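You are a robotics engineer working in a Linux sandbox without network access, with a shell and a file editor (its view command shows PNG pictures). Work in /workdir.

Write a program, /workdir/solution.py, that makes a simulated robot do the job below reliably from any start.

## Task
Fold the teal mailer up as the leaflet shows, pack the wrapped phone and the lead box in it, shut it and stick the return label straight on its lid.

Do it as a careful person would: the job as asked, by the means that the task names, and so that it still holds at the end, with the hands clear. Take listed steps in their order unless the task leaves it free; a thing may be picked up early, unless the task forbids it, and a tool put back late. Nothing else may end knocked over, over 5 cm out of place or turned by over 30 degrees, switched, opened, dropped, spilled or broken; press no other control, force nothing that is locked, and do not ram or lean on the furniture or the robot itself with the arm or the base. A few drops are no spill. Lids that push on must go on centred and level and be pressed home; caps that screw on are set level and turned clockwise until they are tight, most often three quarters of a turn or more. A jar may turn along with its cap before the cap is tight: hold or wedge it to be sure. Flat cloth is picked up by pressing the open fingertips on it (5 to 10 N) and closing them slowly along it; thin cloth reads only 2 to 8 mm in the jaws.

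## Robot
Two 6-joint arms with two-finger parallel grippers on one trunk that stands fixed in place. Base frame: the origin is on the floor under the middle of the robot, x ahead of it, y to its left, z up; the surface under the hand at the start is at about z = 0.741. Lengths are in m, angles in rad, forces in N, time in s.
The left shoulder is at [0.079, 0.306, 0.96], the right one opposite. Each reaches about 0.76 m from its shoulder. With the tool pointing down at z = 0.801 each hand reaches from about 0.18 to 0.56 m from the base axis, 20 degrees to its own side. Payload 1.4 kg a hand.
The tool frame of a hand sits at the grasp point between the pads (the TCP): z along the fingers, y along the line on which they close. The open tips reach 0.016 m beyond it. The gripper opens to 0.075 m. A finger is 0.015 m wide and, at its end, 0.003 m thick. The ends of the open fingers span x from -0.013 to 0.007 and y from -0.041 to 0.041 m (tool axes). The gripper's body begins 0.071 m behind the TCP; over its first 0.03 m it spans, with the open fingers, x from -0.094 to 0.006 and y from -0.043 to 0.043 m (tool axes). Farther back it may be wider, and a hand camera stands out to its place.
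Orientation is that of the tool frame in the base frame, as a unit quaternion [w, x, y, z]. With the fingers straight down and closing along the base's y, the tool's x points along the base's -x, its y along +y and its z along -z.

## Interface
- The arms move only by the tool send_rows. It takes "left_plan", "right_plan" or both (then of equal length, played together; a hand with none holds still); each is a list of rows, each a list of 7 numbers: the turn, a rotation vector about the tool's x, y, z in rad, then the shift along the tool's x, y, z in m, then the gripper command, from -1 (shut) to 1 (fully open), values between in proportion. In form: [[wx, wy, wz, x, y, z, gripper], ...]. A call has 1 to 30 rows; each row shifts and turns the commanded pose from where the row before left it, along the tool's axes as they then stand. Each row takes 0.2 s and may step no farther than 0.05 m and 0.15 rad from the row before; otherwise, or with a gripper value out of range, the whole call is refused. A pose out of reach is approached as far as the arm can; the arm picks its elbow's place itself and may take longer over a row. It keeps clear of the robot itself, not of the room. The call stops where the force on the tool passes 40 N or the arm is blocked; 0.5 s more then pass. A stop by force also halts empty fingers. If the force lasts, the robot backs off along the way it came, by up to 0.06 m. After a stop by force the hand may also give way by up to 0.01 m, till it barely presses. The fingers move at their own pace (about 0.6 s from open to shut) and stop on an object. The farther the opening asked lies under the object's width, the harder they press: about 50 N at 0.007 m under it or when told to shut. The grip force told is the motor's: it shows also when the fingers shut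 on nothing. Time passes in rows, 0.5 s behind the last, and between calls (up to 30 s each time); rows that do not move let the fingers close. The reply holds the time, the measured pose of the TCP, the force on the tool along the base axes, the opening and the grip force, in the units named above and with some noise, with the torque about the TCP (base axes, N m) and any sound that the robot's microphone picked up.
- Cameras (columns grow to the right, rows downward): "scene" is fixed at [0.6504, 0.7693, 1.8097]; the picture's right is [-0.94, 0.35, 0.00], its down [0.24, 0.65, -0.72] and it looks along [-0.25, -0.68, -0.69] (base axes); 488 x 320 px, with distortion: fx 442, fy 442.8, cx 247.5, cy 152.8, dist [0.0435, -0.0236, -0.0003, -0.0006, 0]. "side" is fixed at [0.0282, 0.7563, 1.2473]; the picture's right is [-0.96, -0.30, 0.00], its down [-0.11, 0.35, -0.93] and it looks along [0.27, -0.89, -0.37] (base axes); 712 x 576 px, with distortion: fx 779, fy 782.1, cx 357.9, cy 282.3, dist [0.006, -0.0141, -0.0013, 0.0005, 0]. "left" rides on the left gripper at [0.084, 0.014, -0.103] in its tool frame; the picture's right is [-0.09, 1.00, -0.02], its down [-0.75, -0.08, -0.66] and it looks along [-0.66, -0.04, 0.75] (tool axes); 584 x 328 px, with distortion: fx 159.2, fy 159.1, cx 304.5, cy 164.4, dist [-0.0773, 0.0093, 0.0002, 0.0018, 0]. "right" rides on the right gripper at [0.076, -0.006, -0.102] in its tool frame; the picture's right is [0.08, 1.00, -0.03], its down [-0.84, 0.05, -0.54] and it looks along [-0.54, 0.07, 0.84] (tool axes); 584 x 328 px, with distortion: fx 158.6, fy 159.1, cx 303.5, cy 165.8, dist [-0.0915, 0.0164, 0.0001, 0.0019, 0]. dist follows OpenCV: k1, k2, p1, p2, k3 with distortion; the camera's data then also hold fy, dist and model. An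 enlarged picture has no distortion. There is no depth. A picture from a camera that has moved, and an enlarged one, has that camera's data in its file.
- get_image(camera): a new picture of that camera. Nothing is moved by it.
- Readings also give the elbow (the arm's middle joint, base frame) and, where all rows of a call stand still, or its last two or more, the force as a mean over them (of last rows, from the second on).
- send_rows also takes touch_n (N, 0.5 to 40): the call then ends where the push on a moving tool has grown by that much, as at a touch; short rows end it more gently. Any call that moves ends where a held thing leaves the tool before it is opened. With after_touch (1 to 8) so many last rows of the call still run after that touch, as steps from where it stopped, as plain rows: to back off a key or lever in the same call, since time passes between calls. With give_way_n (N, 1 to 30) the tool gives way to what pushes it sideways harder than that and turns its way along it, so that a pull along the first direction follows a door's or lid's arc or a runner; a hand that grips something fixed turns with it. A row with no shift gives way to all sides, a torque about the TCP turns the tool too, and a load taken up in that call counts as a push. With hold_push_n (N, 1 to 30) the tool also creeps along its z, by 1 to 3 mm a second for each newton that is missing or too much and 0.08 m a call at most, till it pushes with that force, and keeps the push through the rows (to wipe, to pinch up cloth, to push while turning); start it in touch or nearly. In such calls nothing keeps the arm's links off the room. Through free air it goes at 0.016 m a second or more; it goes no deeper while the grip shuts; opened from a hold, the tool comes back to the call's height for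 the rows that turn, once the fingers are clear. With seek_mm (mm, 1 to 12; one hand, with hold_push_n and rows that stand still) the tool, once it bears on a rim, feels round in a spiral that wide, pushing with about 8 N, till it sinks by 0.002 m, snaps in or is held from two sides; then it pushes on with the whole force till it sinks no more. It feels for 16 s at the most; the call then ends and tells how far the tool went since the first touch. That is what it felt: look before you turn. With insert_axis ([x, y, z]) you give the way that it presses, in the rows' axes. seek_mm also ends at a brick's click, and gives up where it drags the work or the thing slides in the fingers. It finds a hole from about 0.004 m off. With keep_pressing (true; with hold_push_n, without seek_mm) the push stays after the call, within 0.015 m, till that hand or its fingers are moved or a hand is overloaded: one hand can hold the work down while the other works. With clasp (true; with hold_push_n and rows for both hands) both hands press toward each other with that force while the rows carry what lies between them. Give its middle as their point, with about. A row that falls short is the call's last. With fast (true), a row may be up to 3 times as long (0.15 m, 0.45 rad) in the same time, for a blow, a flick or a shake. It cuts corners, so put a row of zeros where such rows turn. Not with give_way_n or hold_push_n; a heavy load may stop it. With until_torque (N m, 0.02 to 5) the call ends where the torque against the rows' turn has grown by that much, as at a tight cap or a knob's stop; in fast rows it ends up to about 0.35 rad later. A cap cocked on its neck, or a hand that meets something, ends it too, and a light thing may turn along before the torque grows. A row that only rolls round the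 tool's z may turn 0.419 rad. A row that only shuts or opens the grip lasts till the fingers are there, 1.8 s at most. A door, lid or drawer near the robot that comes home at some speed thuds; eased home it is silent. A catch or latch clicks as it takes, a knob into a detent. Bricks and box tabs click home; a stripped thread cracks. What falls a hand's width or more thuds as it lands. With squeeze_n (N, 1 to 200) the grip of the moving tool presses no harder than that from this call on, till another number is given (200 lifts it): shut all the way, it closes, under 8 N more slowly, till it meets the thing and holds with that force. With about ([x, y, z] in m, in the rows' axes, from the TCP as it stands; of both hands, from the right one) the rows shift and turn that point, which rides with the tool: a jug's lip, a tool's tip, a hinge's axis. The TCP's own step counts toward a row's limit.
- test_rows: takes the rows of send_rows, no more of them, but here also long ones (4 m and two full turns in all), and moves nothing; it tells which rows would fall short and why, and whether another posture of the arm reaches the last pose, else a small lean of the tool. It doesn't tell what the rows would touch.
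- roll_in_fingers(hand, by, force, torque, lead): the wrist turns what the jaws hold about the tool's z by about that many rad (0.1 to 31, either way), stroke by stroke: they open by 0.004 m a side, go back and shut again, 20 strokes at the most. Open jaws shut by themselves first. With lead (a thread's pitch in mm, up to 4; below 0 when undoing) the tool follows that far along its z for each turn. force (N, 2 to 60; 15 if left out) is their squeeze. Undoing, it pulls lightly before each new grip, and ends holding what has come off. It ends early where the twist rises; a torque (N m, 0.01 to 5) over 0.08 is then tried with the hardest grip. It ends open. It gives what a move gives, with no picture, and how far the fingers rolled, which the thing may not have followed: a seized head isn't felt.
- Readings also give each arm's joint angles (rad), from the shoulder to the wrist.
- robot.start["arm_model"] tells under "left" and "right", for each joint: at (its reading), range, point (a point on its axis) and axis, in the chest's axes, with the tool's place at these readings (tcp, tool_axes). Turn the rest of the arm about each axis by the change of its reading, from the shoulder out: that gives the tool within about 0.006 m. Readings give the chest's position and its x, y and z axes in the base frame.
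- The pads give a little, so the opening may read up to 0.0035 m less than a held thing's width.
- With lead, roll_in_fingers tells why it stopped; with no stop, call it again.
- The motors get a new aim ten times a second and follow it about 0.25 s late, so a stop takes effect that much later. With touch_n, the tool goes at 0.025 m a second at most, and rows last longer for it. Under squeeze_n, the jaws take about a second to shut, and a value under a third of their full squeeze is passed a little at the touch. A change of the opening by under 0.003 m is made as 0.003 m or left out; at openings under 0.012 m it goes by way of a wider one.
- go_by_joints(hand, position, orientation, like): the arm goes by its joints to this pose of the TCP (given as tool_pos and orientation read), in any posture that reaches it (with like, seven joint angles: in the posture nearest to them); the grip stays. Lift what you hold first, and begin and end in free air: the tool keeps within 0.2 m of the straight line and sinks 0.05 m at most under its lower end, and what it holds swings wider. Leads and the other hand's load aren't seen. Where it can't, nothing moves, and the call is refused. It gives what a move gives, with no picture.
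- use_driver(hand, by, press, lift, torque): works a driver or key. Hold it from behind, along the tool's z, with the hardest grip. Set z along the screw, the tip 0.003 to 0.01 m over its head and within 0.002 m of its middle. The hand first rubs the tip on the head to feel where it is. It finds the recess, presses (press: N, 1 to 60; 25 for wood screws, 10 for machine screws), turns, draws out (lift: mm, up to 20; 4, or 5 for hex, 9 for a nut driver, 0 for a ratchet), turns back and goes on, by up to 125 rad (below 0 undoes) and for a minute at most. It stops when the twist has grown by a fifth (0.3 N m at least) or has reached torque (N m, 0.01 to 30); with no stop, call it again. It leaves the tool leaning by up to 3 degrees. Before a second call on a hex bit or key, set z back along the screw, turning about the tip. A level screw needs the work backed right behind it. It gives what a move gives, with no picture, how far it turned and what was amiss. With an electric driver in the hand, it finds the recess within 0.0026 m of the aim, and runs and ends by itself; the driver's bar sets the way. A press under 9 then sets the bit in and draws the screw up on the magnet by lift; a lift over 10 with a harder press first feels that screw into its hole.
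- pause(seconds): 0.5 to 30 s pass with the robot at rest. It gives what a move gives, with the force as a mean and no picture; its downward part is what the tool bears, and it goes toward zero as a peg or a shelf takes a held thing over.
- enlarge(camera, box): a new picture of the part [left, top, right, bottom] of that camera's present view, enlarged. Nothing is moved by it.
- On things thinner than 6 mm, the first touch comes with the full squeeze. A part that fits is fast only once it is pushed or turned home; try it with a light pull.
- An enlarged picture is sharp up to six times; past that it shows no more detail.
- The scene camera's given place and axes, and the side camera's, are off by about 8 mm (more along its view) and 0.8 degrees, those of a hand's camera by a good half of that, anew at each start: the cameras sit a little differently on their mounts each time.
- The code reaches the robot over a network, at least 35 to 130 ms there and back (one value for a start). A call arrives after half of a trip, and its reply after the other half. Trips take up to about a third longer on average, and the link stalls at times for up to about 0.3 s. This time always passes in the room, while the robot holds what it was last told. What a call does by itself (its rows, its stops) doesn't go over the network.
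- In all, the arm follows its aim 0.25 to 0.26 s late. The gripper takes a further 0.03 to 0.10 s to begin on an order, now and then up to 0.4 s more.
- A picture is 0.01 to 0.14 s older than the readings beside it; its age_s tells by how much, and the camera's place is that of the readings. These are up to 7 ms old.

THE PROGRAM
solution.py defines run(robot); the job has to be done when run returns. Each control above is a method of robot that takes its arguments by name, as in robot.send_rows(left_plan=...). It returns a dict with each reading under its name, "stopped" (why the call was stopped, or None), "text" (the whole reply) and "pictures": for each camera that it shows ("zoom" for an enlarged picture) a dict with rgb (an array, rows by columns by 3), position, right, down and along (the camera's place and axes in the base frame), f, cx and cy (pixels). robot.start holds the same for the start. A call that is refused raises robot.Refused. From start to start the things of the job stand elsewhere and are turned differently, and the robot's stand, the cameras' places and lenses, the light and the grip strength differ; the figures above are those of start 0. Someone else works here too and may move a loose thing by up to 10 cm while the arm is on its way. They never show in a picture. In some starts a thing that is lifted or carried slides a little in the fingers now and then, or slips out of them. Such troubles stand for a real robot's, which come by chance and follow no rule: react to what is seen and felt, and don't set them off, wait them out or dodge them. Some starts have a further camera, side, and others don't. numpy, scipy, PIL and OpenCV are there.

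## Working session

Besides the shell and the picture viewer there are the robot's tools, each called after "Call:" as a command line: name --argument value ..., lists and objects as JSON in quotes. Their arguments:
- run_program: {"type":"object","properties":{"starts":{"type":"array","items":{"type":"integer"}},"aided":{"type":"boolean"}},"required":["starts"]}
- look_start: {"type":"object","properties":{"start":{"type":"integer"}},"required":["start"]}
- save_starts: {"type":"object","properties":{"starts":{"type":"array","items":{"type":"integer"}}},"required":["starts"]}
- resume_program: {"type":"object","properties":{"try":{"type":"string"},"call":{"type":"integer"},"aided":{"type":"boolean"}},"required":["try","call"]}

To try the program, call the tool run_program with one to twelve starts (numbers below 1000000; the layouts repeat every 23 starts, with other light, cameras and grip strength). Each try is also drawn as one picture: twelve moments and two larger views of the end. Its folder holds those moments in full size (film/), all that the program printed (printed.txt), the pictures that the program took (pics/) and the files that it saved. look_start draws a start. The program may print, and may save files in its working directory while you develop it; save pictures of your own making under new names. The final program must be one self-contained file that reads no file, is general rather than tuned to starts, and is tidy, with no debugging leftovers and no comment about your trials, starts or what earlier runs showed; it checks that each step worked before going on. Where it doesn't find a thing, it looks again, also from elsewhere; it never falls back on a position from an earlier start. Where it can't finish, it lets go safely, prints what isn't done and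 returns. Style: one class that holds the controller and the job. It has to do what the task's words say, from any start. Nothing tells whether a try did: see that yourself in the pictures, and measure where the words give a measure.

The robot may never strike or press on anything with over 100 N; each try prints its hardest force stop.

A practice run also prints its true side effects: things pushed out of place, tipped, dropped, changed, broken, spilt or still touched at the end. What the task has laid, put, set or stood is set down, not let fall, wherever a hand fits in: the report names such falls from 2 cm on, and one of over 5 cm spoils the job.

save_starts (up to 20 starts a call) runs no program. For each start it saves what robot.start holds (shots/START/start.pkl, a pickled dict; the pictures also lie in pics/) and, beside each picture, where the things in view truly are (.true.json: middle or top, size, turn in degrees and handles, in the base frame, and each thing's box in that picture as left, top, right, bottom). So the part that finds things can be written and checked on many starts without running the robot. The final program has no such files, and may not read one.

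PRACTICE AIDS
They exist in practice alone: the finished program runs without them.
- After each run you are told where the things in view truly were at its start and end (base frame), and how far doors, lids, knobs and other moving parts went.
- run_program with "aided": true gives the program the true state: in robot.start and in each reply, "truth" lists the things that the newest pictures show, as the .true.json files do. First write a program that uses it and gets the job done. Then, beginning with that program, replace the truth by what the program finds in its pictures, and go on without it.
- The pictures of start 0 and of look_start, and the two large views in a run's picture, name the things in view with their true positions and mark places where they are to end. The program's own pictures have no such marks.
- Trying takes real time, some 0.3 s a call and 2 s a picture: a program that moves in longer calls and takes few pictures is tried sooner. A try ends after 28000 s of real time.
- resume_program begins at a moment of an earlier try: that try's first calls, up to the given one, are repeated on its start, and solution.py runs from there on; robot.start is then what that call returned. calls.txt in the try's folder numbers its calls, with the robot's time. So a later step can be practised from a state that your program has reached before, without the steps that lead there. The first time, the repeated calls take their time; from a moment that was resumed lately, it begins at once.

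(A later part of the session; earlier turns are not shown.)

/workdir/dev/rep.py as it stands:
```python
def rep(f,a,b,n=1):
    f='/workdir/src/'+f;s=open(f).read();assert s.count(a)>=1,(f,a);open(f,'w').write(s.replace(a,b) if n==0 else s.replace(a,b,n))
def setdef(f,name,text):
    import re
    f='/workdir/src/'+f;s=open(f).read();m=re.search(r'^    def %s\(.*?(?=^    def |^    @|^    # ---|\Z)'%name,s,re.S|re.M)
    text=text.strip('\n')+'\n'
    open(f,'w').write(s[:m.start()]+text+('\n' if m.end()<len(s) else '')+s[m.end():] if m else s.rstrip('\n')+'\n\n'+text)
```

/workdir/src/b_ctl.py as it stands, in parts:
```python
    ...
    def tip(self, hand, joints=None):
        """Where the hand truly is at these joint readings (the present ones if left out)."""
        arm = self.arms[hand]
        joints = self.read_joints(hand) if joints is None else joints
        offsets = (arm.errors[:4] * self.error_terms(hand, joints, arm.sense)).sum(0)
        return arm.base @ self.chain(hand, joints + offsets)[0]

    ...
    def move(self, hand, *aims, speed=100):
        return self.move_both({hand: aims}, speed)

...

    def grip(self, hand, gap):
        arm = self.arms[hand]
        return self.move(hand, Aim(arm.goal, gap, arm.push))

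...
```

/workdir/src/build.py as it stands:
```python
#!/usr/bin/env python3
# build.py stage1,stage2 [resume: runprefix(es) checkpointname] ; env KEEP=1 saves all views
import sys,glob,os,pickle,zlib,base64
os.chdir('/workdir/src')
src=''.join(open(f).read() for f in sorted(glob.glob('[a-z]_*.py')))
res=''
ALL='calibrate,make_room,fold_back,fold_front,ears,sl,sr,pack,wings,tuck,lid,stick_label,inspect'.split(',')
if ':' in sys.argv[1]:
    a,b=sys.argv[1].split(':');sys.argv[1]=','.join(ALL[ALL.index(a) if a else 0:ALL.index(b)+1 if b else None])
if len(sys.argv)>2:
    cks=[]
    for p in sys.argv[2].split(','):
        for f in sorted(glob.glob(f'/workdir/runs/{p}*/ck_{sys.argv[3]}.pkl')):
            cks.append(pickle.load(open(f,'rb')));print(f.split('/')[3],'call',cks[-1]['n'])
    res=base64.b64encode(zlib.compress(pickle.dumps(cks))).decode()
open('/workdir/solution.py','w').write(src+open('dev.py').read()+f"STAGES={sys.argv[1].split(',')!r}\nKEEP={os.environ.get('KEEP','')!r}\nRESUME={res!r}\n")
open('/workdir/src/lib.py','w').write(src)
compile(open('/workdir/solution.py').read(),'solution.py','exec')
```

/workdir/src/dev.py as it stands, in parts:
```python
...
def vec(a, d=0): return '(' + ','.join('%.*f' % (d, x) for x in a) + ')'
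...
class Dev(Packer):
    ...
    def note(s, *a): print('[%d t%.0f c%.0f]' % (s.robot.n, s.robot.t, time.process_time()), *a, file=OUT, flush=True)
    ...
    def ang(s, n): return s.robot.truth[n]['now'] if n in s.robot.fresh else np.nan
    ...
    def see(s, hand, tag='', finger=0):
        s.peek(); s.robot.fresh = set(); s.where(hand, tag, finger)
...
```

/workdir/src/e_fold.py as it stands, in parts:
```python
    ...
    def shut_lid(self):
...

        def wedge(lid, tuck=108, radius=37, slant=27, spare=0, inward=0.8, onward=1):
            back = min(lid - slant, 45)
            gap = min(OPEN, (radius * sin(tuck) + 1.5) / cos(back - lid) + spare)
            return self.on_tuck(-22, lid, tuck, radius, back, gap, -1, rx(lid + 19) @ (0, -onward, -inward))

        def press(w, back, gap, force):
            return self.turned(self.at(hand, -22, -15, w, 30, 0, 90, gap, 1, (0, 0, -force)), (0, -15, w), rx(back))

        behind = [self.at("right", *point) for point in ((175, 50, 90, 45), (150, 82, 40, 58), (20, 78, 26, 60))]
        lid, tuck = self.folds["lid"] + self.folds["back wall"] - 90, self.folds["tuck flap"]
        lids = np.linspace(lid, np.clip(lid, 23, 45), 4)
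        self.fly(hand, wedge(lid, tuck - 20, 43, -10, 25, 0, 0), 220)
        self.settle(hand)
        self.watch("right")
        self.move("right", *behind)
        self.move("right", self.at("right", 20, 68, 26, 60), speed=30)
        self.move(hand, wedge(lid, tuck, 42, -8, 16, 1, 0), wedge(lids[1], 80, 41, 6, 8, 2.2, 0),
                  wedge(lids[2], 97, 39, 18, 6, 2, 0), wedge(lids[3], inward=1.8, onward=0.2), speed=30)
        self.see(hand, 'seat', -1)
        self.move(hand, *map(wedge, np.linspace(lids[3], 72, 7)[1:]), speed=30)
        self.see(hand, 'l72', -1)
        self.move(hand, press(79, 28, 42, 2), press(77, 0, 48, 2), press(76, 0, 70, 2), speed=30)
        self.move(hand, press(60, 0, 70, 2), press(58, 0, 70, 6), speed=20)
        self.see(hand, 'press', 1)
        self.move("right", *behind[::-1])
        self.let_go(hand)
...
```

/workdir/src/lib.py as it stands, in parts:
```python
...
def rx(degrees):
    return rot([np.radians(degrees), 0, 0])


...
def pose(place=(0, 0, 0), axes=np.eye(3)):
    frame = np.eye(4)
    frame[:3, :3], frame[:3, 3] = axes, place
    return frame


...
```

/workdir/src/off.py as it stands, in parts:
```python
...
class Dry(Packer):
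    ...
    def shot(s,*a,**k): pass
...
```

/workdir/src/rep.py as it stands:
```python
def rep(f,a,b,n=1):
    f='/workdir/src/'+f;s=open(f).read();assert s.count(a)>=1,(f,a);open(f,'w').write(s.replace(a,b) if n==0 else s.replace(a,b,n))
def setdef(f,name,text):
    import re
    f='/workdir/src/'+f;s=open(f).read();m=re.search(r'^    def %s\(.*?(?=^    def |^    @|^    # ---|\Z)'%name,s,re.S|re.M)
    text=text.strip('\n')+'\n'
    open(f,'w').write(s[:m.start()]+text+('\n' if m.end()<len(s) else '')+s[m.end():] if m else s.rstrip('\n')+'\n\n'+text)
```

Call:
resume_program --try "096_start18" --call 622 --aided true

```text
start 18: the program ran to its end; ended at 1145 s after 90 calls; force stops 0; side effects: none; picture: runs/108_start18/film.png
truly, at the start (base frame, m): teal mailer middle [0.338, -0.105, 0.734], turned -84.0 degrees; wrapped phone middle [0.634, 0.13, 0.741], turned 22.0 degrees; teal mailer inside top [0.342, -0.104, 0.735], turned -84.0 degrees; lead box middle [0.483, 0.156, 0.743], turned -136.0 degrees; return label middle [0.488, -0.373, 0.808], turned -86.0 degrees; teal mailer right outer wall middle [0.351, -0.224, 0.734], turned to -0.0 degrees (shut 90.0, open 0.0); teal mailer right wall top middle [0.354, -0.255, 0.734], turned to 0.0 degrees (shut 90.0, open 0.0); teal mailer right front ear middle [0.267, -0.226, 0.734], turned to -0.0 degrees (shut 90.0, open 0.0); teal mailer right inner wall middle [0.358, -0.286, 0.734], turned to 0.0 degrees (shut 90.0, open 0.0); teal mailer right back ear middle [0.433, -0.208, 0.734], turned to 0.0 degrees (shut 90.0, open 0.0); teal mailer front wall middle [0.254, -0.114, 0.734], turned to 0.0 degrees (shut 90.0, open 0.0); teal mailer back wall middle [0.422,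 -0.095, 0.734], turned to -0.0 degrees (shut 90.0, open 0.0); teal mailer right lid wing middle [0.519, -0.189, 0.734], turned to 0.0 degrees (shut 90.0, open 0.0); teal mailer lid middle [0.506, -0.086, 0.734], turned to -0.0 degrees (shut 90.0, open 0.0); label feeder middle [0.526, -0.37, 0.77], turned -86.0 degrees; teal mailer left outer wall middle [0.324, 0.015, 0.734], turned to -0.0 degrees (shut 90.0, open 0.0)
truly, at the end (base frame, m): wrapped phone middle [0.443, 0.07, 0.743], turned -97.0 degrees; lead box middle [0.436, 0.074, 0.762], turned 91.0 degrees; return label middle [0.488, -0.373, 0.808], turned -86.0 degrees; teal mailer right wall top middle [0.426, -0.019, 0.792], turned to 88.7 degrees (shut 90.0, open 0.0); teal mailer left wall top middle [0.425, 0.159, 0.792], turned to 87.7 degrees (shut 90.0, open 0.0); teal mailer left front ear middle [0.393, 0.158, 0.761], turned to 89.5 degrees (shut 90.0, open 0.0); teal mailer right front ear middle [0.394, -0.019, 0.761], turned to 89.5 degrees (shut 90.0, open 0.0); teal mailer right outer wall middle [0.426, -0.021, 0.763], turned to 89.6 degrees (shut 90.0, open 0.0); teal mailer left outer wall middle [0.425, 0.161, 0.763], turned to 89.6 degrees (shut 90.0, open 0.0); teal mailer right inner wall middle [0.426, -0.016, 0.763], turned to 91.2 degrees (shut 90.0, open 0.0); teal mailer right lid wing middle [0.425, -0.011, 0.768], turned to 95.2 degrees (shut 90.0, open 0.0); teal mailer left lid wing middle [0.424, 0.152, 0.768], turned to 91.5 degrees (shut 90.0, open 0.0); teal mailer left inner wall middle [0.425, 0.156, 0.763], turned to 92.2 degrees (shut 90.0, open 0.0); teal mailer right back ear middle [0.457, -0.019, 0.761], turned to 89.5 degrees (shut 90.0, open 0.0); teal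 mailer lid middle [0.426, 0.07, 0.79], turned to 91.2 degrees (shut 90.0, open 0.0); teal mailer front wall middle [0.369, 0.07, 0.762], turned to 89.3 degrees (shut 90.0, open 0.0)
truly, parts that move: teal mailer right outer wall turns from 90 (shut) to 0 (open) degrees: -0 at the start, -0 to 89.6 on the way, 89.6 at the end; teal mailer right wall top turns from 90 (shut) to 0 (open) degrees: 0 at the start, 0 to 88.8 on the way, 88.7 at the end; teal mailer right front ear turns from 90 (shut) to 0 (open) degrees: -0 at the start, -0 to 89.5 on the way, 89.5 at the end; teal mailer right inner wall turns from 90 (shut) to 0 (open) degrees: 0 at the start, 0 to 91.3 on the way, 91.2 at the end; teal mailer right back ear turns from 90 (shut) to 0 (open) degrees: 0 at the start, 0 to 89.5 on the way, 89.5 at the end; teal mailer front wall turns from 90 (shut) to 0 (open) degrees: 0 at the start, 0 to 90.2 on the way, 89.3 at the end; teal mailer back wall turns from 90 (shut) to 0 (open) degrees: -0 at the start, -0 to 91.3 on the way, 91 at the end; teal mailer right lid wing turns from 90 (shut) to 0 (open) degrees: 0 at the start, 0 to 96.7 on the way, 95.2 at the end
```

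```bash
cd /workdir; dev/S 108_start18 tuck lid | head -40
```

```text
# 108_start18
[657] look 385 0.49 [455.  95.] -98.6 fw=88(90) bw=90 l=-3 tf=55
[660] look 304 0.70 [456.  96.] -98.5 fw=88(90) bw=90(89)
[660] watch 2
[666] look 241 0.56 [456.  95.] -98.6 fw=88(90) bw=90(89)
[666] watch 1
[679] look 429 0.50 [434.  76.] -88.5 fw=88(89) bw=90
[686] look 290 0.67 [435.  76.] -88.7 fw=88 bw=90(89) tf=55(72)
[686] watch 1
[691]  (2,-11,0) yaw -2 fw=89 bw=91 l=9 tf=142
[691] seat l (-24.2,-0.4,129.7) miss (-2,10,-4) F (-2,4,2) gap 31.7 
[694]  (2,-11,0) yaw -2 fw=89 bw=91 l=58 tf=134
[694] l72 l (-25.2,-41.3,61.2) miss (-3,7,7) F (1,1,3) gap 41.4 
[698]  (2,-11,0) yaw -2 fw=89 bw=91 l=91 tf=89
[698] press l (-22.4,-12.3,59.6) miss (-0,3,1) F (2,-3,10) gap 70.2 
[709] free (2,-11,0) yaw -2
[711] look 430 0.49 [428.  74.] -89.8 err [4. 1.] 0.2 fw=88 bw=90 l=93(91)
```

```bash
cd /workdir/src; python3 - <<'E'
from rep import *
rep('e_fold.py','''wedge(lids[1], 80, 41, 6, 8, 2.2, 0),
                  wedge(lids[2], 97, 39, 18, 6, 2, 0), wedge(lids[3], inward=1.8, onward=0.2), speed=30)''','''wedge(lids[1], 80, 41, 6, 8, 2, 0.4),
                  wedge(lids[2], 97, 39, 18, 6, 1.8, 0.7), wedge(lids[3], inward=1.4), speed=30)''')
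E
./build.py lid 102_start6 fail; tail -2 ../runs/102_start6/calls.txt | cut -c1-200
```

```text
102_start6 call 629
628 982.2 s enlarge
629 984.1 s pause
```

Call:
resume_program --try "102_start6" --call 629 --aided true

```text
start 6: the program ran to its end; ended at 1188 s after 136 calls; force stops 0; side effects: none; picture: runs/109_start6/film.png
truly, at the start (base frame, m): teal mailer middle [0.282, -0.002, 0.741], turned -67.0 degrees; wrapped phone middle [0.457, 0.21, 0.749], turned -155.0 degrees; teal mailer inside top [0.285, -0.001, 0.742], turned -67.0 degrees; lead box middle [0.293, 0.234, 0.75], turned -77.0 degrees; return label middle [0.497, -0.329, 0.815], turned -93.0 degrees; teal mailer right wall top middle [0.34, -0.142, 0.741], turned to -0.0 degrees (shut 90.0, open 0.0); teal mailer right outer wall middle [0.328, -0.113, 0.741], turned to -0.0 degrees (shut 90.0, open 0.0); teal mailer right inner wall middle [0.352, -0.17, 0.741], turned to -0.0 degrees (shut 90.0, open 0.0); teal mailer right front ear middle [0.249, -0.139, 0.741], turned to -0.0 degrees (shut 90.0, open 0.0); teal mailer left back ear middle [0.315, 0.134, 0.741], turned to 0.0 degrees (shut 90.0, open 0.0); teal mailer right back ear middle [0.402, -0.074, 0.741], turned to -0.0 degrees (shut 90.0, open 0.0); teal mailer left wall top middle [0.223, 0.137, 0.741], turned to 0.0 degrees (shut 90.0, open 0.0); teal mailer left outer wall middle [0.235, 0.108, 0.741], turned to 0.0 degrees (shut 90.0, open 0.0); teal mailer left inner wall middle [0.211, 0.166, 0.741], turned to 0.0 degrees (shut 90.0, open 0.0); teal mailer left lid wing middle [0.398, 0.16, 0.741], turned to -0.0 degrees (shut 90.0, open 0.0); teal mailer front wall middle [0.204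, -0.035, 0.741], turned to 0.0 degrees (shut 90.0, open 0.0)
truly, at the end (base frame, m): teal mailer middle [0.483, 0.096, 0.74], turned -96.0 degrees; wrapped phone middle [0.483, 0.104, 0.75], turned -96.0 degrees; teal mailer inside top [0.486, 0.096, 0.741], turned -96.0 degrees; lead box middle [0.48, 0.099, 0.769], turned 84.0 degrees; return label middle [0.497, -0.329, 0.815], turned -93.0 degrees; teal mailer right lid wing middle [0.47, 0.015, 0.811], turned to 90.2 degrees (shut 90.0, open 0.0); teal mailer left lid wing middle [0.486, 0.179, 0.811], turned to 89.3 degrees (shut 90.0, open 0.0); teal mailer right wall top middle [0.474, 0.008, 0.799], turned to 88.2 degrees (shut 90.0, open 0.0); teal mailer left wall top middle [0.491, 0.185, 0.799], turned to 89.7 degrees (shut 90.0, open 0.0); teal mailer right front ear middle [0.443, 0.011, 0.768], turned to 89.5 degrees (shut 90.0, open 0.0); teal mailer right outer wall middle [0.474, 0.006, 0.77], turned to 89.6 degrees (shut 90.0, open 0.0); teal mailer left outer wall middle [0.491, 0.187, 0.77], turned to 89.6 degrees (shut 90.0, open 0.0); teal mailer right inner wall middle [0.474, 0.01, 0.77], turned to 91.6 degrees (shut 90.0, open 0.0); teal mailer left inner wall middle [0.491, 0.182, 0.77], turned to 90.1 degrees (shut 90.0, open 0.0); teal mailer tuck flap middle [0.42, 0.102, 0.854], turned to 42.7 degrees (shut 90.0, open 0.0); teal mailer lid middle [0.491, 0.095, 0.828], turned to 55.7 degrees (shut 90.0, open 0.0)
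truly, parts that move: teal mailer right wall top turns from 90 (shut) to 0 (open) degrees: -0 at the start, -0 to 88.4 on the way, 88.2 at the end; teal mailer right outer wall turns from 90 (shut) to 0 (open) degrees: -0 at the start, -0 to 89.6 on the way, 89.6 at the end; teal mailer right inner wall turns from 90 (shut) to 0 (open) degrees: -0 at the start, -0 to 91.8 on the way, 91.6 at the end; teal mailer right front ear turns from 90 (shut) to 0 (open) degrees: -0 at the start, -0 to 89.5 on the way, 89.5 at the end; teal mailer left back ear turns from 90 (shut) to 0 (open) degrees: 0 at the start, 0 to 0 on the way, 0 at the end; teal mailer right back ear turns from 90 (shut) to 0 (open) degrees: -0 at the start, -0 to -0 on the way, -0 at the end; teal mailer left wall top turns from 90 (shut) to 0 (open) degrees: 0 at the start, 0 to 89.9 on the way, 89.7 at the end; teal mailer left outer wall turns from 90 (shut) to 0 (open) degrees: 0 at the start, 0 to 89.6 on the way, 89.6 at the end
```

```bash
cd /workdir; dev/S 109_start6 "" lid | head -40; dev/L 0 4 380
```

```text
# 109_start6
[636] look 202 0.60 [461.  91.] -92.4 fw=91(91) bw=91
[636] watch 1
[641]  (0,2,-1) yaw 1 fw=91 bw=90 l=69 tf=66
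[641] seat l (-19.9,-51.0,94.6) miss (2,-13,-9) F (0,-6,1) gap 40.3 
[644]  (-1,7,-1) yaw -1 fw=91 bw=91 l=86 tf=69
[644] l72 l (-19.4,-60.5,43.8) miss (2,-12,-12) F (1,-0,3) gap 40.3 
[648]  (-1,7,-1) yaw -1 fw=91 bw=91 l=88
[648] press l (-18.5,-16.5,63.8) miss (4,-1,6) F (3,-2,15) gap 69.8 
[659] free (-2,6,-1) yaw -1 fw=91 l=56 tf=42
[661] look 451 0.67 [469.  92.] -94.1 fw=91(91) bw=91 l=56(56)
[663] look 482 0.71 [468.  92.] -94.1 fw=91(91) bw=91 l=55(56) tf=46(42)
[670] look 217 0.64 [468.  92.] -94.0 fw=91(91) bw=91
[670] watch 1
[675]  (-1,2,-1) yaw 0 fw=91 bw=90 l=62 tf=83
[675] seat l (-20.3,-54.1,92.0) miss (2,-15,-12) F (1,-5,1) gap 41.0 
[678]  (-1,3,-1) yaw 0 fw=91 bw=90 l=84 tf=80
[678] l72 l (-19.9,-61.1,44.1) miss (2,-12,-12) F (1,-2,3) gap 41.0 
[682]  (-1,3,-1) yaw 0 fw=91 bw=91 l=88
[682] press l (-19.1,-17.1,63.2) miss (3,-2,5) F (3,-3,11) gap 69.1 
[693] free (-1,3,-1) yaw 0 fw=91 l=56 tf=44
[695] look 447 0.67 [473.  95.] -94.3 fw=91(91) bw=91 l=56(56)
[697] look 472 0.70 [472.  94.] -94.4 fw=91(91) bw=91 l=55(56) tf=49(44)
[703] look 212 0.63 [472.  95.] -94.2 fw=91(91) bw=91
[703] watch 1
[708]  (0,1,-1) yaw -1 fw=91 bw=89 l=61 tf=85
[708] seat l (-19.6,-53.3,92.7) miss (2,-14,-11) F (0,-6,2) gap 41.4 
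[711]  (-0,2,-1) yaw -1 fw=91 bw=90 l=84 tf=80
[711] l72 l (-19.7,-61.8,43.9) miss (2,-12,-12) F (1,-2,4) gap 41.4 
[715]  (-0,3,-1) yaw -1 fw=91 bw=91 l=88 tf=42
[715] press l (-17.7,-15.7,63.8) miss (4,-1,6) F (2,-2,13) gap 69.8 
[726] free (-0,2,-1) yaw -1 fw=91 l=56 tf=42
[728] look 437 0.65 [477.  95.] -95.0 fw=91(91) bw=91 l=55(56)
[730] look 458 0.68 [477.  95.] -95.0 fw=91(91) bw=91 l=55(56) tf=49(42)
[737] look 204 0.61 [476.  94.] -94.8 fw=91(91) bw=91
[737] watch 1
[742]  (-1,2,-1) yaw -0 fw=91 bw=90 l=64 tf=79
[742] seat l (-19.4,-54.6,92.0) miss (3,-16,-12) F (0,-6,0) gap 41.4 
[745]  (-1,3,-1) yaw -0 fw=91 bw=90 l=85 tf=77
[745] l72 l (-17.8,-62.0,42.2) miss (4,-12,-14) F (-0,-2,3) gap 41.4 
# 109_start6
```

```bash
cd /workdir/src; python3 - <<'E'
from rep import *
rep('b_ctl.py','''    def grip(self, hand, gap):''','''    def follow(self, hand, *aims):
        """Go through aims against a load, making up at each one for what the hand has fallen short so far."""
        trim = np.zeros(3)
        for aim in aims:
            self.move(hand, aim._replace(pose=pose(trim) @ aim.pose), speed=30)
            trim = (trim + 0.7 * (aim.pose - self.tip(hand))[:3, 3]).clip(-25, 25)
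            self.shot('scene', save=False);self.note('miss', vec(self.box[:3, :3].T @ (self.tip(hand) - aim.pose)[:3, 3]), 'trim', vec(self.box[:3, :3].T @ trim), 'l %.0f t %.0f' % (self.ang('lid'), self.ang('tuck flap')))

    def grip(self, hand, gap):''')
rep('e_fold.py','''        self.move(hand, wedge(lid, tuck, 42, -8, 16, 1, 0), wedge(lids[1], 80, 41, 6, 8, 2, 0.4),
                  wedge(lids[2], 97, 39, 18, 6, 1.8, 0.7), wedge(lids[3], inward=1.4), speed=30)
        self.see(hand, 'seat', -1)
        self.move(hand, *map(wedge, np.linspace(lids[3], 72, 7)[1:]), speed=30)
''','''        self.follow(hand, *[wedge(*shape) for shape in np.linspace((lid, tuck, 42, -8, 12), (pinched, 110, 38, 27, 4), 7)],
                    *map(wedge, np.linspace(pinched, 72, 7)))
''')
rep('e_fold.py','''        lids = np.linspace(lid, np.clip(lid, 23, 45), 4)
''','''        pinched = np.clip(lid, 23, 42)
''')
rep('e_fold.py','''def wedge(lid, tuck=108, radius=37, slant=27, spare=0, inward=0.8, onward=1):''','''def wedge(lid, tuck=112, radius=38, slant=27, spare=0, force=1.5):''')
rep('e_fold.py','''rx(lid + 19) @ (0, -onward, -inward))''','''rx(lid - 10) @ (0, 0, -force))''')
rep('e_fold.py','''wedge(lid, tuck - 20, 43, -10, 25, 0, 0)''','''wedge(lid, tuck - 20, 43, -10, 25, 0)''')
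E
./build.py lid 102_start6 fail
```

```text
102_start6 call 629
```

Call:
resume_program --try "102_start6" --call 629 --aided true

```text
start 6: the program ran to its end; ended at 1230 s after 224 calls; force stops 0; side effects: none; picture: runs/110_start6/film.png
truly, at the start (base frame, m): teal mailer middle [0.282, -0.002, 0.741], turned -67.0 degrees; wrapped phone middle [0.457, 0.21, 0.749], turned -155.0 degrees; teal mailer inside top [0.285, -0.001, 0.742], turned -67.0 degrees; lead box middle [0.293, 0.234, 0.75], turned -77.0 degrees; return label middle [0.497, -0.329, 0.815], turned -93.0 degrees; teal mailer right wall top middle [0.34, -0.142, 0.741], turned to -0.0 degrees (shut 90.0, open 0.0); teal mailer right outer wall middle [0.328, -0.113, 0.741], turned to -0.0 degrees (shut 90.0, open 0.0); teal mailer right inner wall middle [0.352, -0.17, 0.741], turned to -0.0 degrees (shut 90.0, open 0.0); teal mailer right front ear middle [0.249, -0.139, 0.741], turned to -0.0 degrees (shut 90.0, open 0.0); teal mailer left back ear middle [0.315, 0.134, 0.741], turned to 0.0 degrees (shut 90.0, open 0.0); teal mailer right back ear middle [0.402, -0.074, 0.741], turned to -0.0 degrees (shut 90.0, open 0.0); teal mailer left wall top middle [0.223, 0.137, 0.741], turned to 0.0 degrees (shut 90.0, open 0.0); teal mailer left outer wall middle [0.235, 0.108, 0.741], turned to 0.0 degrees (shut 90.0, open 0.0); teal mailer left inner wall middle [0.211, 0.166, 0.741], turned to 0.0 degrees (shut 90.0, open 0.0); teal mailer left lid wing middle [0.398, 0.16, 0.741], turned to -0.0 degrees (shut 90.0, open 0.0); teal mailer front wall middle [0.204, -0.035, 0.741], turned to 0.0 degrees (shut 90.0, open 0.0)
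truly, at the end (base frame, m): wrapped phone middle [0.519, 0.096, 0.75], turned -105.0 degrees; teal mailer inside top [0.524, 0.087, 0.741], turned -105.0 degrees; lead box middle [0.516, 0.092, 0.769], turned 75.0 degrees; return label middle [0.497, -0.329, 0.815], turned -93.0 degrees; teal mailer left lid wing middle [0.537, 0.169, 0.811], turned to 89.3 degrees (shut 90.0, open 0.0); teal mailer right lid wing middle [0.494, 0.01, 0.811], turned to 90.2 degrees (shut 90.0, open 0.0); teal mailer right wall top middle [0.497, 0.002, 0.799], turned to 88.1 degrees (shut 90.0, open 0.0); teal mailer left wall top middle [0.543, 0.174, 0.799], turned to 89.6 degrees (shut 90.0, open 0.0); teal mailer left outer wall middle [0.544, 0.176, 0.77], turned to 89.6 degrees (shut 90.0, open 0.0); teal mailer right outer wall middle [0.497, 0.0, 0.77], turned to 89.6 degrees (shut 90.0, open 0.0); teal mailer left inner wall middle [0.542, 0.171, 0.77], turned to 90.0 degrees (shut 90.0, open 0.0); teal mailer right inner wall middle [0.498, 0.005, 0.77], turned to 91.5 degrees (shut 90.0, open 0.0); teal mailer tuck flap middle [0.46, 0.104, 0.854], turned to 42.9 degrees (shut 90.0, open 0.0); teal mailer front wall middle [0.466, 0.103, 0.769], turned to 90.8 degrees (shut 90.0, open 0.0); teal mailer lid middle [0.529, 0.086, 0.828], turned to 55.8 degrees (shut 90.0, open 0.0); teal mailer back wall middle [0.574, 0.074, 0.77], turned to 91.2 degrees (shut 90.0, open 0.0)
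truly, parts that move: teal mailer right wall top turns from 90 (shut) to 0 (open) degrees: -0 at the start, -0 to 88.4 on the way, 88.1 at the end; teal mailer right outer wall turns from 90 (shut) to 0 (open) degrees: -0 at the start, -0 to 89.6 on the way, 89.6 at the end; teal mailer right inner wall turns from 90 (shut) to 0 (open) degrees: -0 at the start, -0 to 91.7 on the way, 91.5 at the end; teal mailer right front ear turns from 90 (shut) to 0 (open) degrees: -0 at the start, -0 to 89.5 on the way, 89.5 at the end; teal mailer left back ear turns from 90 (shut) to 0 (open) degrees: 0 at the start, 0 to 0 on the way, 0 at the end; teal mailer right back ear turns from 90 (shut) to 0 (open) degrees: -0 at the start, -0 to -0 on the way, -0 at the end; teal mailer left wall top turns from 90 (shut) to 0 (open) degrees: 0 at the start, 0 to 89.8 on the way, 89.6 at the end; teal mailer left outer wall turns from 90 (shut) to 0 (open) degrees: 0 at the start, 0 to 89.6 on the way, 89.6 at the end
```

```bash
cd /workdir; dev/S 110_start6 "" lid | head -48
```

```text
# 110_start6
[634] look 200 0.59 [461.  90.] -92.4 fw=91(91) bw=91(91)
[634] watch 0
[638] miss (-4,-2,-6) trim (3,2,4) l 58 t 49
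[640] miss (-1,-1,-2) trim (4,2,6) l 58 t 51
[642] miss (1,-2,-2) trim (3,3,7) l 59 t 53
[644] miss (1,-0,1) trim (2,3,6) l 60 t 56
[646] miss (1,-4,-3) trim (1,6,8) l 62 t 59
[648] miss (0,-6,-2) trim (1,11,9) l 62 t 65
[650] miss (0,-9,-1) trim (1,17,10) l 61 t 75
[652] miss (-2,-6,-2) trim (3,21,12) l 60 t 81
[654] miss (-6,-1,-4) trim (7,22,15) l 66 t 86
[656] miss (-5,-0,-5) trim (10,22,18) l 71 t 86
[658] miss (-4,1,-4) trim (13,22,21) l 75 t 86
[660] miss (-2,2,-2) trim (15,21,22) l 78 t 86
[662] miss (1,1,1) trim (14,20,21) l 80 t 84
[664] miss (9,2,3) trim (8,18,19) l 82 t 85
[666]  ? yaw -3 fw=91 bw=90 l=82 tf=85
[666] l72 l (-30.1,-45.5,58.2) miss (6,-18,-18) F (1,-4,4) gap 41.8 
[670]  ? yaw -3 fw=91 bw=91 l=88
[670] press l (-17.7,-17.2,63.2) miss (4,-2,5) F (3,-2,16) gap 69.5 
[679] free ? yaw -3 fw=91 bw=91 l=56 tf=42
[681] look 465 0.68 [475.  91.] -95.6 fw=91(91) bw=91(91) l=56(56)
[683] look 468 0.69 [475.  91.] -95.6 fw=91(91) bw=91(91) l=56(56) tf=43(42)
[690] look 210 0.63 [474.  91.] -95.4 fw=91(91) bw=91(91)
[690] watch 0
[694] miss (-4,-3,-7) trim (3,2,5) l 58 t 52
[696] miss (-1,-0,-1) trim (3,2,6) l 58 t 53
[698] miss (0,-1,-2) trim (3,3,7) l 60 t 55
[700] miss (2,-2,-1) trim (2,5,7) l 61 t 57
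[702] miss (1,-3,-1) trim (1,7,8) l 62 t 59
[704] miss (0,-7,-3) trim (1,11,10) l 63 t 65
[706] miss (-3,-7,-2) trim (2,16,12) l 62 t 72
[708] miss (-3,-6,-3) trim (4,21,13) l 62 t 80
[710] miss (-2,-4,-6) trim (6,23,17) l 67 t 86
[712] miss (-3,-3,-5) trim (8,25,21) l 71 t 86
[714] miss (-2,-1,-4) trim (9,26,24) l 75 t 86
[716] miss (-1,2,-1) trim (10,25,24) l 78 t 86
[718] miss (-1,3,1) trim (10,23,24) l 81 t 85
[720] miss (2,4,4) trim (9,20,21) l 82 t 84
[722]  ? yaw -0 fw=91 bw=90 l=82 tf=84
[722] l72 l (-23.9,-43.5,59.3) miss (8,-19,-20) F (2,-4,4) gap 41.8 
[726]  ? yaw -0 fw=91 bw=91 l=88
[726] press l (-19.3,-17.8,63.2) miss (3,-3,5) F (2,-2,15) gap 69.5 
[735] free ? yaw -0 fw=91 bw=91 l=56 tf=42
[737] look 470 0.69 [490.  90.] -99.0 fw=91(91) bw=91(91) l=56(56)
[739] look 479 0.70 [490.  90.] -98.9 fw=91(91) bw=91(91) l=56(56) tf=43(42)
[745] look 219 0.65 [490.  90.] -98.9 fw=91(91) bw=91(91)
```

```bash
cd /workdir/src; wc -l *.py; cat a_head.py
```

```text
   302 a_head.py
   311 b_ctl.py
    18 build.py
   305 c_see.py
   173 d_things.py
   108 dev.py
   525 e_fold.py
   138 f_label.py
    82 g_job.py
  1869 lib.py
   108 off.py
     7 rep.py
    11 tfind.py
    14 tlook.py
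     9 tmp0.py
    33 x_exp.py
  4013 total
"""Fold the teal mailer, pack it, shut it and stick the return label on its lid.

Lengths are in mm and angles in degrees, except joint angles and rotation vectors (rad).
The mailer's frame lies in the middle of its base: u to the right, v toward the lid, w up.
A hand's pose is that of the point between its fingertips.
"""
import re
from collections import namedtuple
from itertools import product
from types import SimpleNamespace

import cv2
import numpy as np
from numpy.linalg import inv, norm
from scipy.optimize import least_squares
from scipy.spatial.transform import Rotation

# ---------------------------------------------------------------- geometry


def sin(degrees):
    return np.sin(np.radians(degrees))


def cos(degrees):
    return np.cos(np.radians(degrees))


def rot(vector):
    return cv2.Rodrigues(np.array(vector, float))[0]


def log(matrix):
    return Rotation.from_matrix(matrix).as_rotvec()


def rx(degrees):
    return rot([np.radians(degrees), 0, 0])


def ry(degrees):
    return rot([0, np.radians(degrees), 0])


def rz(degrees):
    return rot([0, 0, np.radians(degrees)])


def pose(place=(0, 0, 0), axes=np.eye(3)):
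    frame = np.eye(4)
    frame[:3, :3], frame[:3, 3] = axes, place
    return frame


def twist(six):
    return pose(six[:3], rot(six[3:6]))


def untwist(frame):
    return np.r_[frame[:3, 3], log(frame[:3, :3])]


def apply(frame, points):
    return np.asarray(points, float) @ frame[:3, :3].T + frame[:3, 3]


def squared(axes):
    """The rotation nearest to three rounded axes."""
    left, _, right = np.linalg.svd(np.array(axes, float).T)
    return left @ right


def heading(frame):
    return np.degrees(np.arctan2(frame[1, 0], frame[0, 0]))


def wrap(degrees, period=360):
    return (degrees + period / 2) % period - period / 2


def distance(first, second):
    """How far two poses on the table lie apart; a degree counts as 3 mm."""
    return max(norm((first - second)[:2, 3]), 3 * abs(heading(inv(first) @ second)))


def blend(first, second, share):
    turn = log(first[:3, :3].T @ second[:3, :3])
    return pose(first[:3, 3] + share * (second - first)[:3, 3], first[:3, :3] @ rot(share * turn))


def raised(frame, height):
    return pose((0, 0, height)) @ frame


def lattice(low, high, spacing):
    return np.array(list(product(*[np.linspace(a, b, 1 + int(np.ceil((b - a) / spacing))) for a, b in zip(low, high)])))


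def clearance(points, top, size):
    """How far points stay from a cuboid that is given by the pose of its top; below 0 inside it."""
    beyond = abs(apply(inv(top), points) + (0, 0, size[2] / 2)) - np.divide(size, 2)
    return (norm(np.maximum(beyond, 0), axis=1) + np.minimum(beyond.max(1), 0)).min()


def footprint(top, size):
    return apply(top, lattice((-size[0] / 2, -size[1] / 2, -size[2]), (size[0] / 2, size[1] / 2, -size[2]), 15))


# ---------------------------------------------------------------- the robot

HANDS = ("left", "right")
SIDE = {"left": -1, "right": 1}
OTHER = {"left": "right", "right": "left"}
JOINTS = [0, 1, 3, 4, 5, 6]
TIP = pose((0, 0, 16))
WRIST = (-44, 0, -182)
OPEN = 75
STAND = pose((0, 0, 850)), (286, 720, 850)  # the top and the size of what the arms stand on
STRETCHED = 0.55  # the elbow's angle where the arm is all but straight
DOWN = np.array([[0., -1, 0], [-1, 0, 0], [0, 0, -1]])  # in u, v, w: the camera toward the robot
STIFFNESS = np.array([80, 80, 80, 10, 10, 10]) * 1e3  # N mm / rad
DEAD_BAND = np.array([7, 19, 13, 12, 14, 13]) * 1e-3  # rad by which friction holds a joint back
LAG = np.array([0, 0, 0, 0.45, 0.45, 0.45])  # rows by which the wrist trails the other joints
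LINK_MASS = np.array([1.47, 0.98, 0.47, 0.4, 0.6])
# Usual size of an arm's errors: joint zeros, sag per N m, gear scale, backlash, camera mount.
ERROR_SIZE = np.array([[0.03] * 6, [0.003] * 3 + [0.02] * 3, [0.008] * 6, [0.002] * 6,
                       [4] * 3 + [0.008] * 3])

# Where a hand looks at the blank from to learn these errors: u, v, w, lean out, lean back, roll.
POSTURES = [(130, 60, 150, 20, 0, 0), (190, 20, 75, 10, 0, 30), (60, 40, 110, -5, 5, 0), (0, 70, 130, 10, 30, -15),
            (70, 110, 150, 35, 25, 10), (60, 50, 100, 55, 10, 0), (150, 70, 80, 50, -15, 20),
            (60, 70, 140, 35, -20, 70), (120, 60, 90, 10, 0, 95), (40, 40, 150, 10, 30, 80),
            (110, 20, 90, 25, 45, 60), (170, 60, 170, 25, 10, 40)]

FINGER = [(0, -6, 2.3), (-14, -18, 4.5), (-28, -30, 6.7), (-47, -47, 14), (-61, -70, 20), (-70, -98, 24)]  # z, x, thickness
FINGER = np.array([(x, y, z) for z in np.arange(0, -71, -3.5)
                   for edge, thick in [[np.interp(-z, -np.array(FINGER)[:, 0], np.array(FINGER)[:, k]) for k in (1, 2)]]
                   for x in np.linspace(edge, 6, 2 - int(edge / 10)) for y in (0, thick)])
HAND_BODY = np.vstack([lattice((-98, -41, -108), (6, 41, -86), 25), lattice((-70, -26, -210), (-18, 26, -130), 26),
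                       lattice((70, -25, -150), (103, 25, -112), 40)])

Aim = namedtuple("Aim", "pose gap push", defaults=(None, (0, 0, 0)))
View = namedtuple("View", "pose f centre rgb teal vote")

# ---------------------------------------------------------------- the mailer

CARD = 0.75  # half the card's thickness
Panel = namedtuple("Panel", "parent hinge outward outline")


def cut_blank():
    """The panels of the flat blank, parents first."""
    def across(half):
        return half + [(-u, v) for u, v in half[::-1]]

    def along(half):
        return half + [(u, -v) for u, v in half[::-1]]

    ear = [(88.5, 58.5), (135.8, 58.5), (140, 62.6), (140, 96.5), (114.8, 110.5), (88.5, 112.2)]
    wing = [(82.5, 116.6), (91, 117.7), (99.3, 121.5), (107.5, 128.1), (115.7, 136.9), (124, 148.6),
            (132.3, 162.6), (132.3, 201.3), (82.5, 219.3)]
    front = [(88.5, -56), (88.5, -113.6), (10.5, -113.6), (9, -108.5), (5.2, -104.5), (1, -103.2)]
    tuck = [(78.3, 224), (78.3, 255), (76.8, 263.3), (72.6, 270.1), (65.7, 274.7), (57.5, 276.3)]
    panels = {
        "base": Panel(None, (0, 0), (0, 0), across([(90.8, -56), (90.8, 56)])),
        "front wall": Panel("base", (0, -56), (0, -1), across(front)),
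        "back wall": Panel("base", (0, 56), (0, 1), across([(88.5, 56), (88.5, 114)])),
        "lid": Panel("back wall", (0, 114), (0, 1), across([(82.5, 114), (82.5, 224)])),
        "tuck flap": Panel("lid", (0, 224), (0, 1), across(tuck))}
    for side, sign in SIDE.items():
        for name, parent, outline in (
                ("front ear", "front wall", [(u, -v) for u, v in ear]),
                ("back ear", "back wall", ear),
                ("lid wing", "lid", wing),
                ("outer wall", "base", along([(90.8, 56.7), (148.7, 56.7)])),
                ("wall top", side + " outer wall", along([(148.7, 53.8), (153.6, 53.8)])),
                ("inner wall", side + " wall top", along([(153.6, 53.5), (209.4, 50.5)]))):
            outline = [(sign * u, v) for u, v in outline]
            panels[f"{side} {name}"] = Panel(parent, outline[0], (sign, 0), outline)
    return panels


PANELS = cut_blank()
NAMES = list(PANELS)


def panel_frames(folds):
    """For each panel, the motion that takes it from the flat blank to where the folds put it."""
    frames = {None: np.eye(4)}
    for name, panel in PANELS.items():
        turn = rot(np.radians(folds.get(name, 0)) * np.array([panel.outward[1], -panel.outward[0], 0]))
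        hinge = np.array([*panel.hinge, 0])
        frames[name] = frames[panel.parent] @ pose(hinge - turn @ hinge, turn)
    return np.array([frames[name] for name in NAMES])


def hangs_on(name, other):
    return name is not None and (name == other or hangs_on(PANELS[name].parent, other))


def draw_blank():
    chart = np.full((1200, 1200), 255, np.uint8)
    for index, panel in enumerate(PANELS.values()):
        cv2.fillPoly(chart, [np.int32(np.round(np.array(panel.outline) * 2 + 600))], index)
    return chart


CHART = draw_blank()
CARRIES = np.array([[hangs_on(name, other) for name in NAMES] for other in NAMES])


def panel_at(points):
    """The index of the panel at points of the flat blank, 255 beside it."""
    cell = np.clip(points[..., :2] * 2 + 600.5, 0, 1199).astype(int)
    return CHART[cell[..., 1], cell[..., 0]]


def sample_edges(spacing=5):
    """Points on the panels' outlines: place, tangent, outward normal, panel, hinge (0 if cut)."""
    rows = []
    for index, panel in enumerate(PANELS.values()):
        corners = np.c_[panel.outline, np.zeros(len(panel.outline))]
        sense = np.sign(cv2.contourArea(np.float32(panel.outline), True))
        for start, end in zip(corners, np.roll(corners, -1, 0)):
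            count = int(norm(end - start) / spacing)
            for k in range(count):
                place = start + (end - start) * (k + 0.5) / count
                tangent = (end - start) / norm(end - start)
                outward = sense * np.cross(tangent, [0, 0, 1])
                beyond = int(panel_at(place + outward))
                rows.append((place, tangent, outward, index, 0 if beyond == 255 else max(index, beyond)))
    return SimpleNamespace(**dict(zip(("place", "tangent", "outward", "panel", "hinge"),
                                      map(np.array, zip(*rows)))))


EDGES = sample_edges()


# ---------------------------------------------------------------- the loose things


def closing(image, size):
    return cv2.morphologyEx(image, cv2.MORPH_CLOSE, cv2.getStructuringElement(cv2.MORPH_ELLIPSE, (size, size)))


def pink(rgb):
    redness = (rgb[..., 0] - rgb[..., 1]) / (rgb[..., 0] + rgb[..., 1] + 60)
    redness -= np.median(np.r_[0, redness[(rgb.min(2) > 60) & (abs(redness) < 0.1)]])
    return closing(np.uint8(redness > 0.6 * np.median(np.r_[0.15, redness[redness > 0.1]])), 25)


def printed(rgb):
    """Where there is print with something pale all round it."""
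    paper = closing(rgb, 13) + 10
    level = paper[..., :2].min(2)
    even = cv2.erode(level, np.ones((7, 7))) > 0.8 * cv2.dilate(level, np.ones((7, 7)))
    pale = (level > 70) & (level > 0.72 * paper[..., :2].max(2))
    return closing(np.uint8(even & pale & (rgb[..., 0] + 10 < 0.92 * paper[..., 0])), 7)


def white(rgb):
    """Where it is paler than anything nearby, print aside, and something dark is not far."""
    level = closing(rgb.min(2), 21)
    palest, darkest = cv2.dilate(level, np.ones((41, 41))), cv2.erode(level, np.ones((81, 81)))
    return cv2.morphologyEx(np.uint8((level > 0.8 * palest) & (level > 1.7 * darkest + 10)), cv2.MORPH_OPEN,
                            cv2.getStructuringElement(cv2.MORPH_ELLIPSE, (17, 17)))


# A thing is known by a mark on its top: a test for the mark's pixels, and the mark's length and width.
Thing = namedtuple("Thing", "name size mark mark_size squeeze")
PHONE = Thing("wrapped phone", (138, 58, 17), pink, (141, 64), 20)
LEAD_BOX = Thing("lead box", (85, 45, 20), printed, (58, 17), 8)
LABEL = Thing("return label", (90, 60, 75), white, (88, 58), 15)
LABEL_SEAT = pose((20, 0, 57))  # on the shut mailer
# Where a hand looks for things from: x, y to its own side, height over their tops, lean out, lean back, roll.
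LOOKOUTS = [(320, 170, 150, -25, 0, 90), (410, 250, 180, -25, 10, 105), (290, 350, 190, -5, 10, 105),
            (400, 290, 190, -10, 20, 45), (460, 300, 150, -25, 0, 75), (340, 270, 155, 10, 12, 0),
            (310, 140, 180, 20, -5, -90), (450, 130, 190, 10, 10, -90)]


class Unfinished(Exception):
    """A step of the job could not be done."""


class Disturbed(Exception):
    """The mailer was moved while a hand was on its way to it."""


class Packer:
    """The controller of both arms, their sight, and the job."""

    def __init__(self, robot):
        self.robot = robot
        self.reply = robot.start
        self.clicks = 0
        self.arms = {}
        for hand in HANDS:
            self.set_up_arm(hand)
        self.box = pose((360, -40, 741), rz(-90))
        self.folds = dict.fromkeys(NAMES, 0.0)
        self.places = {}
```

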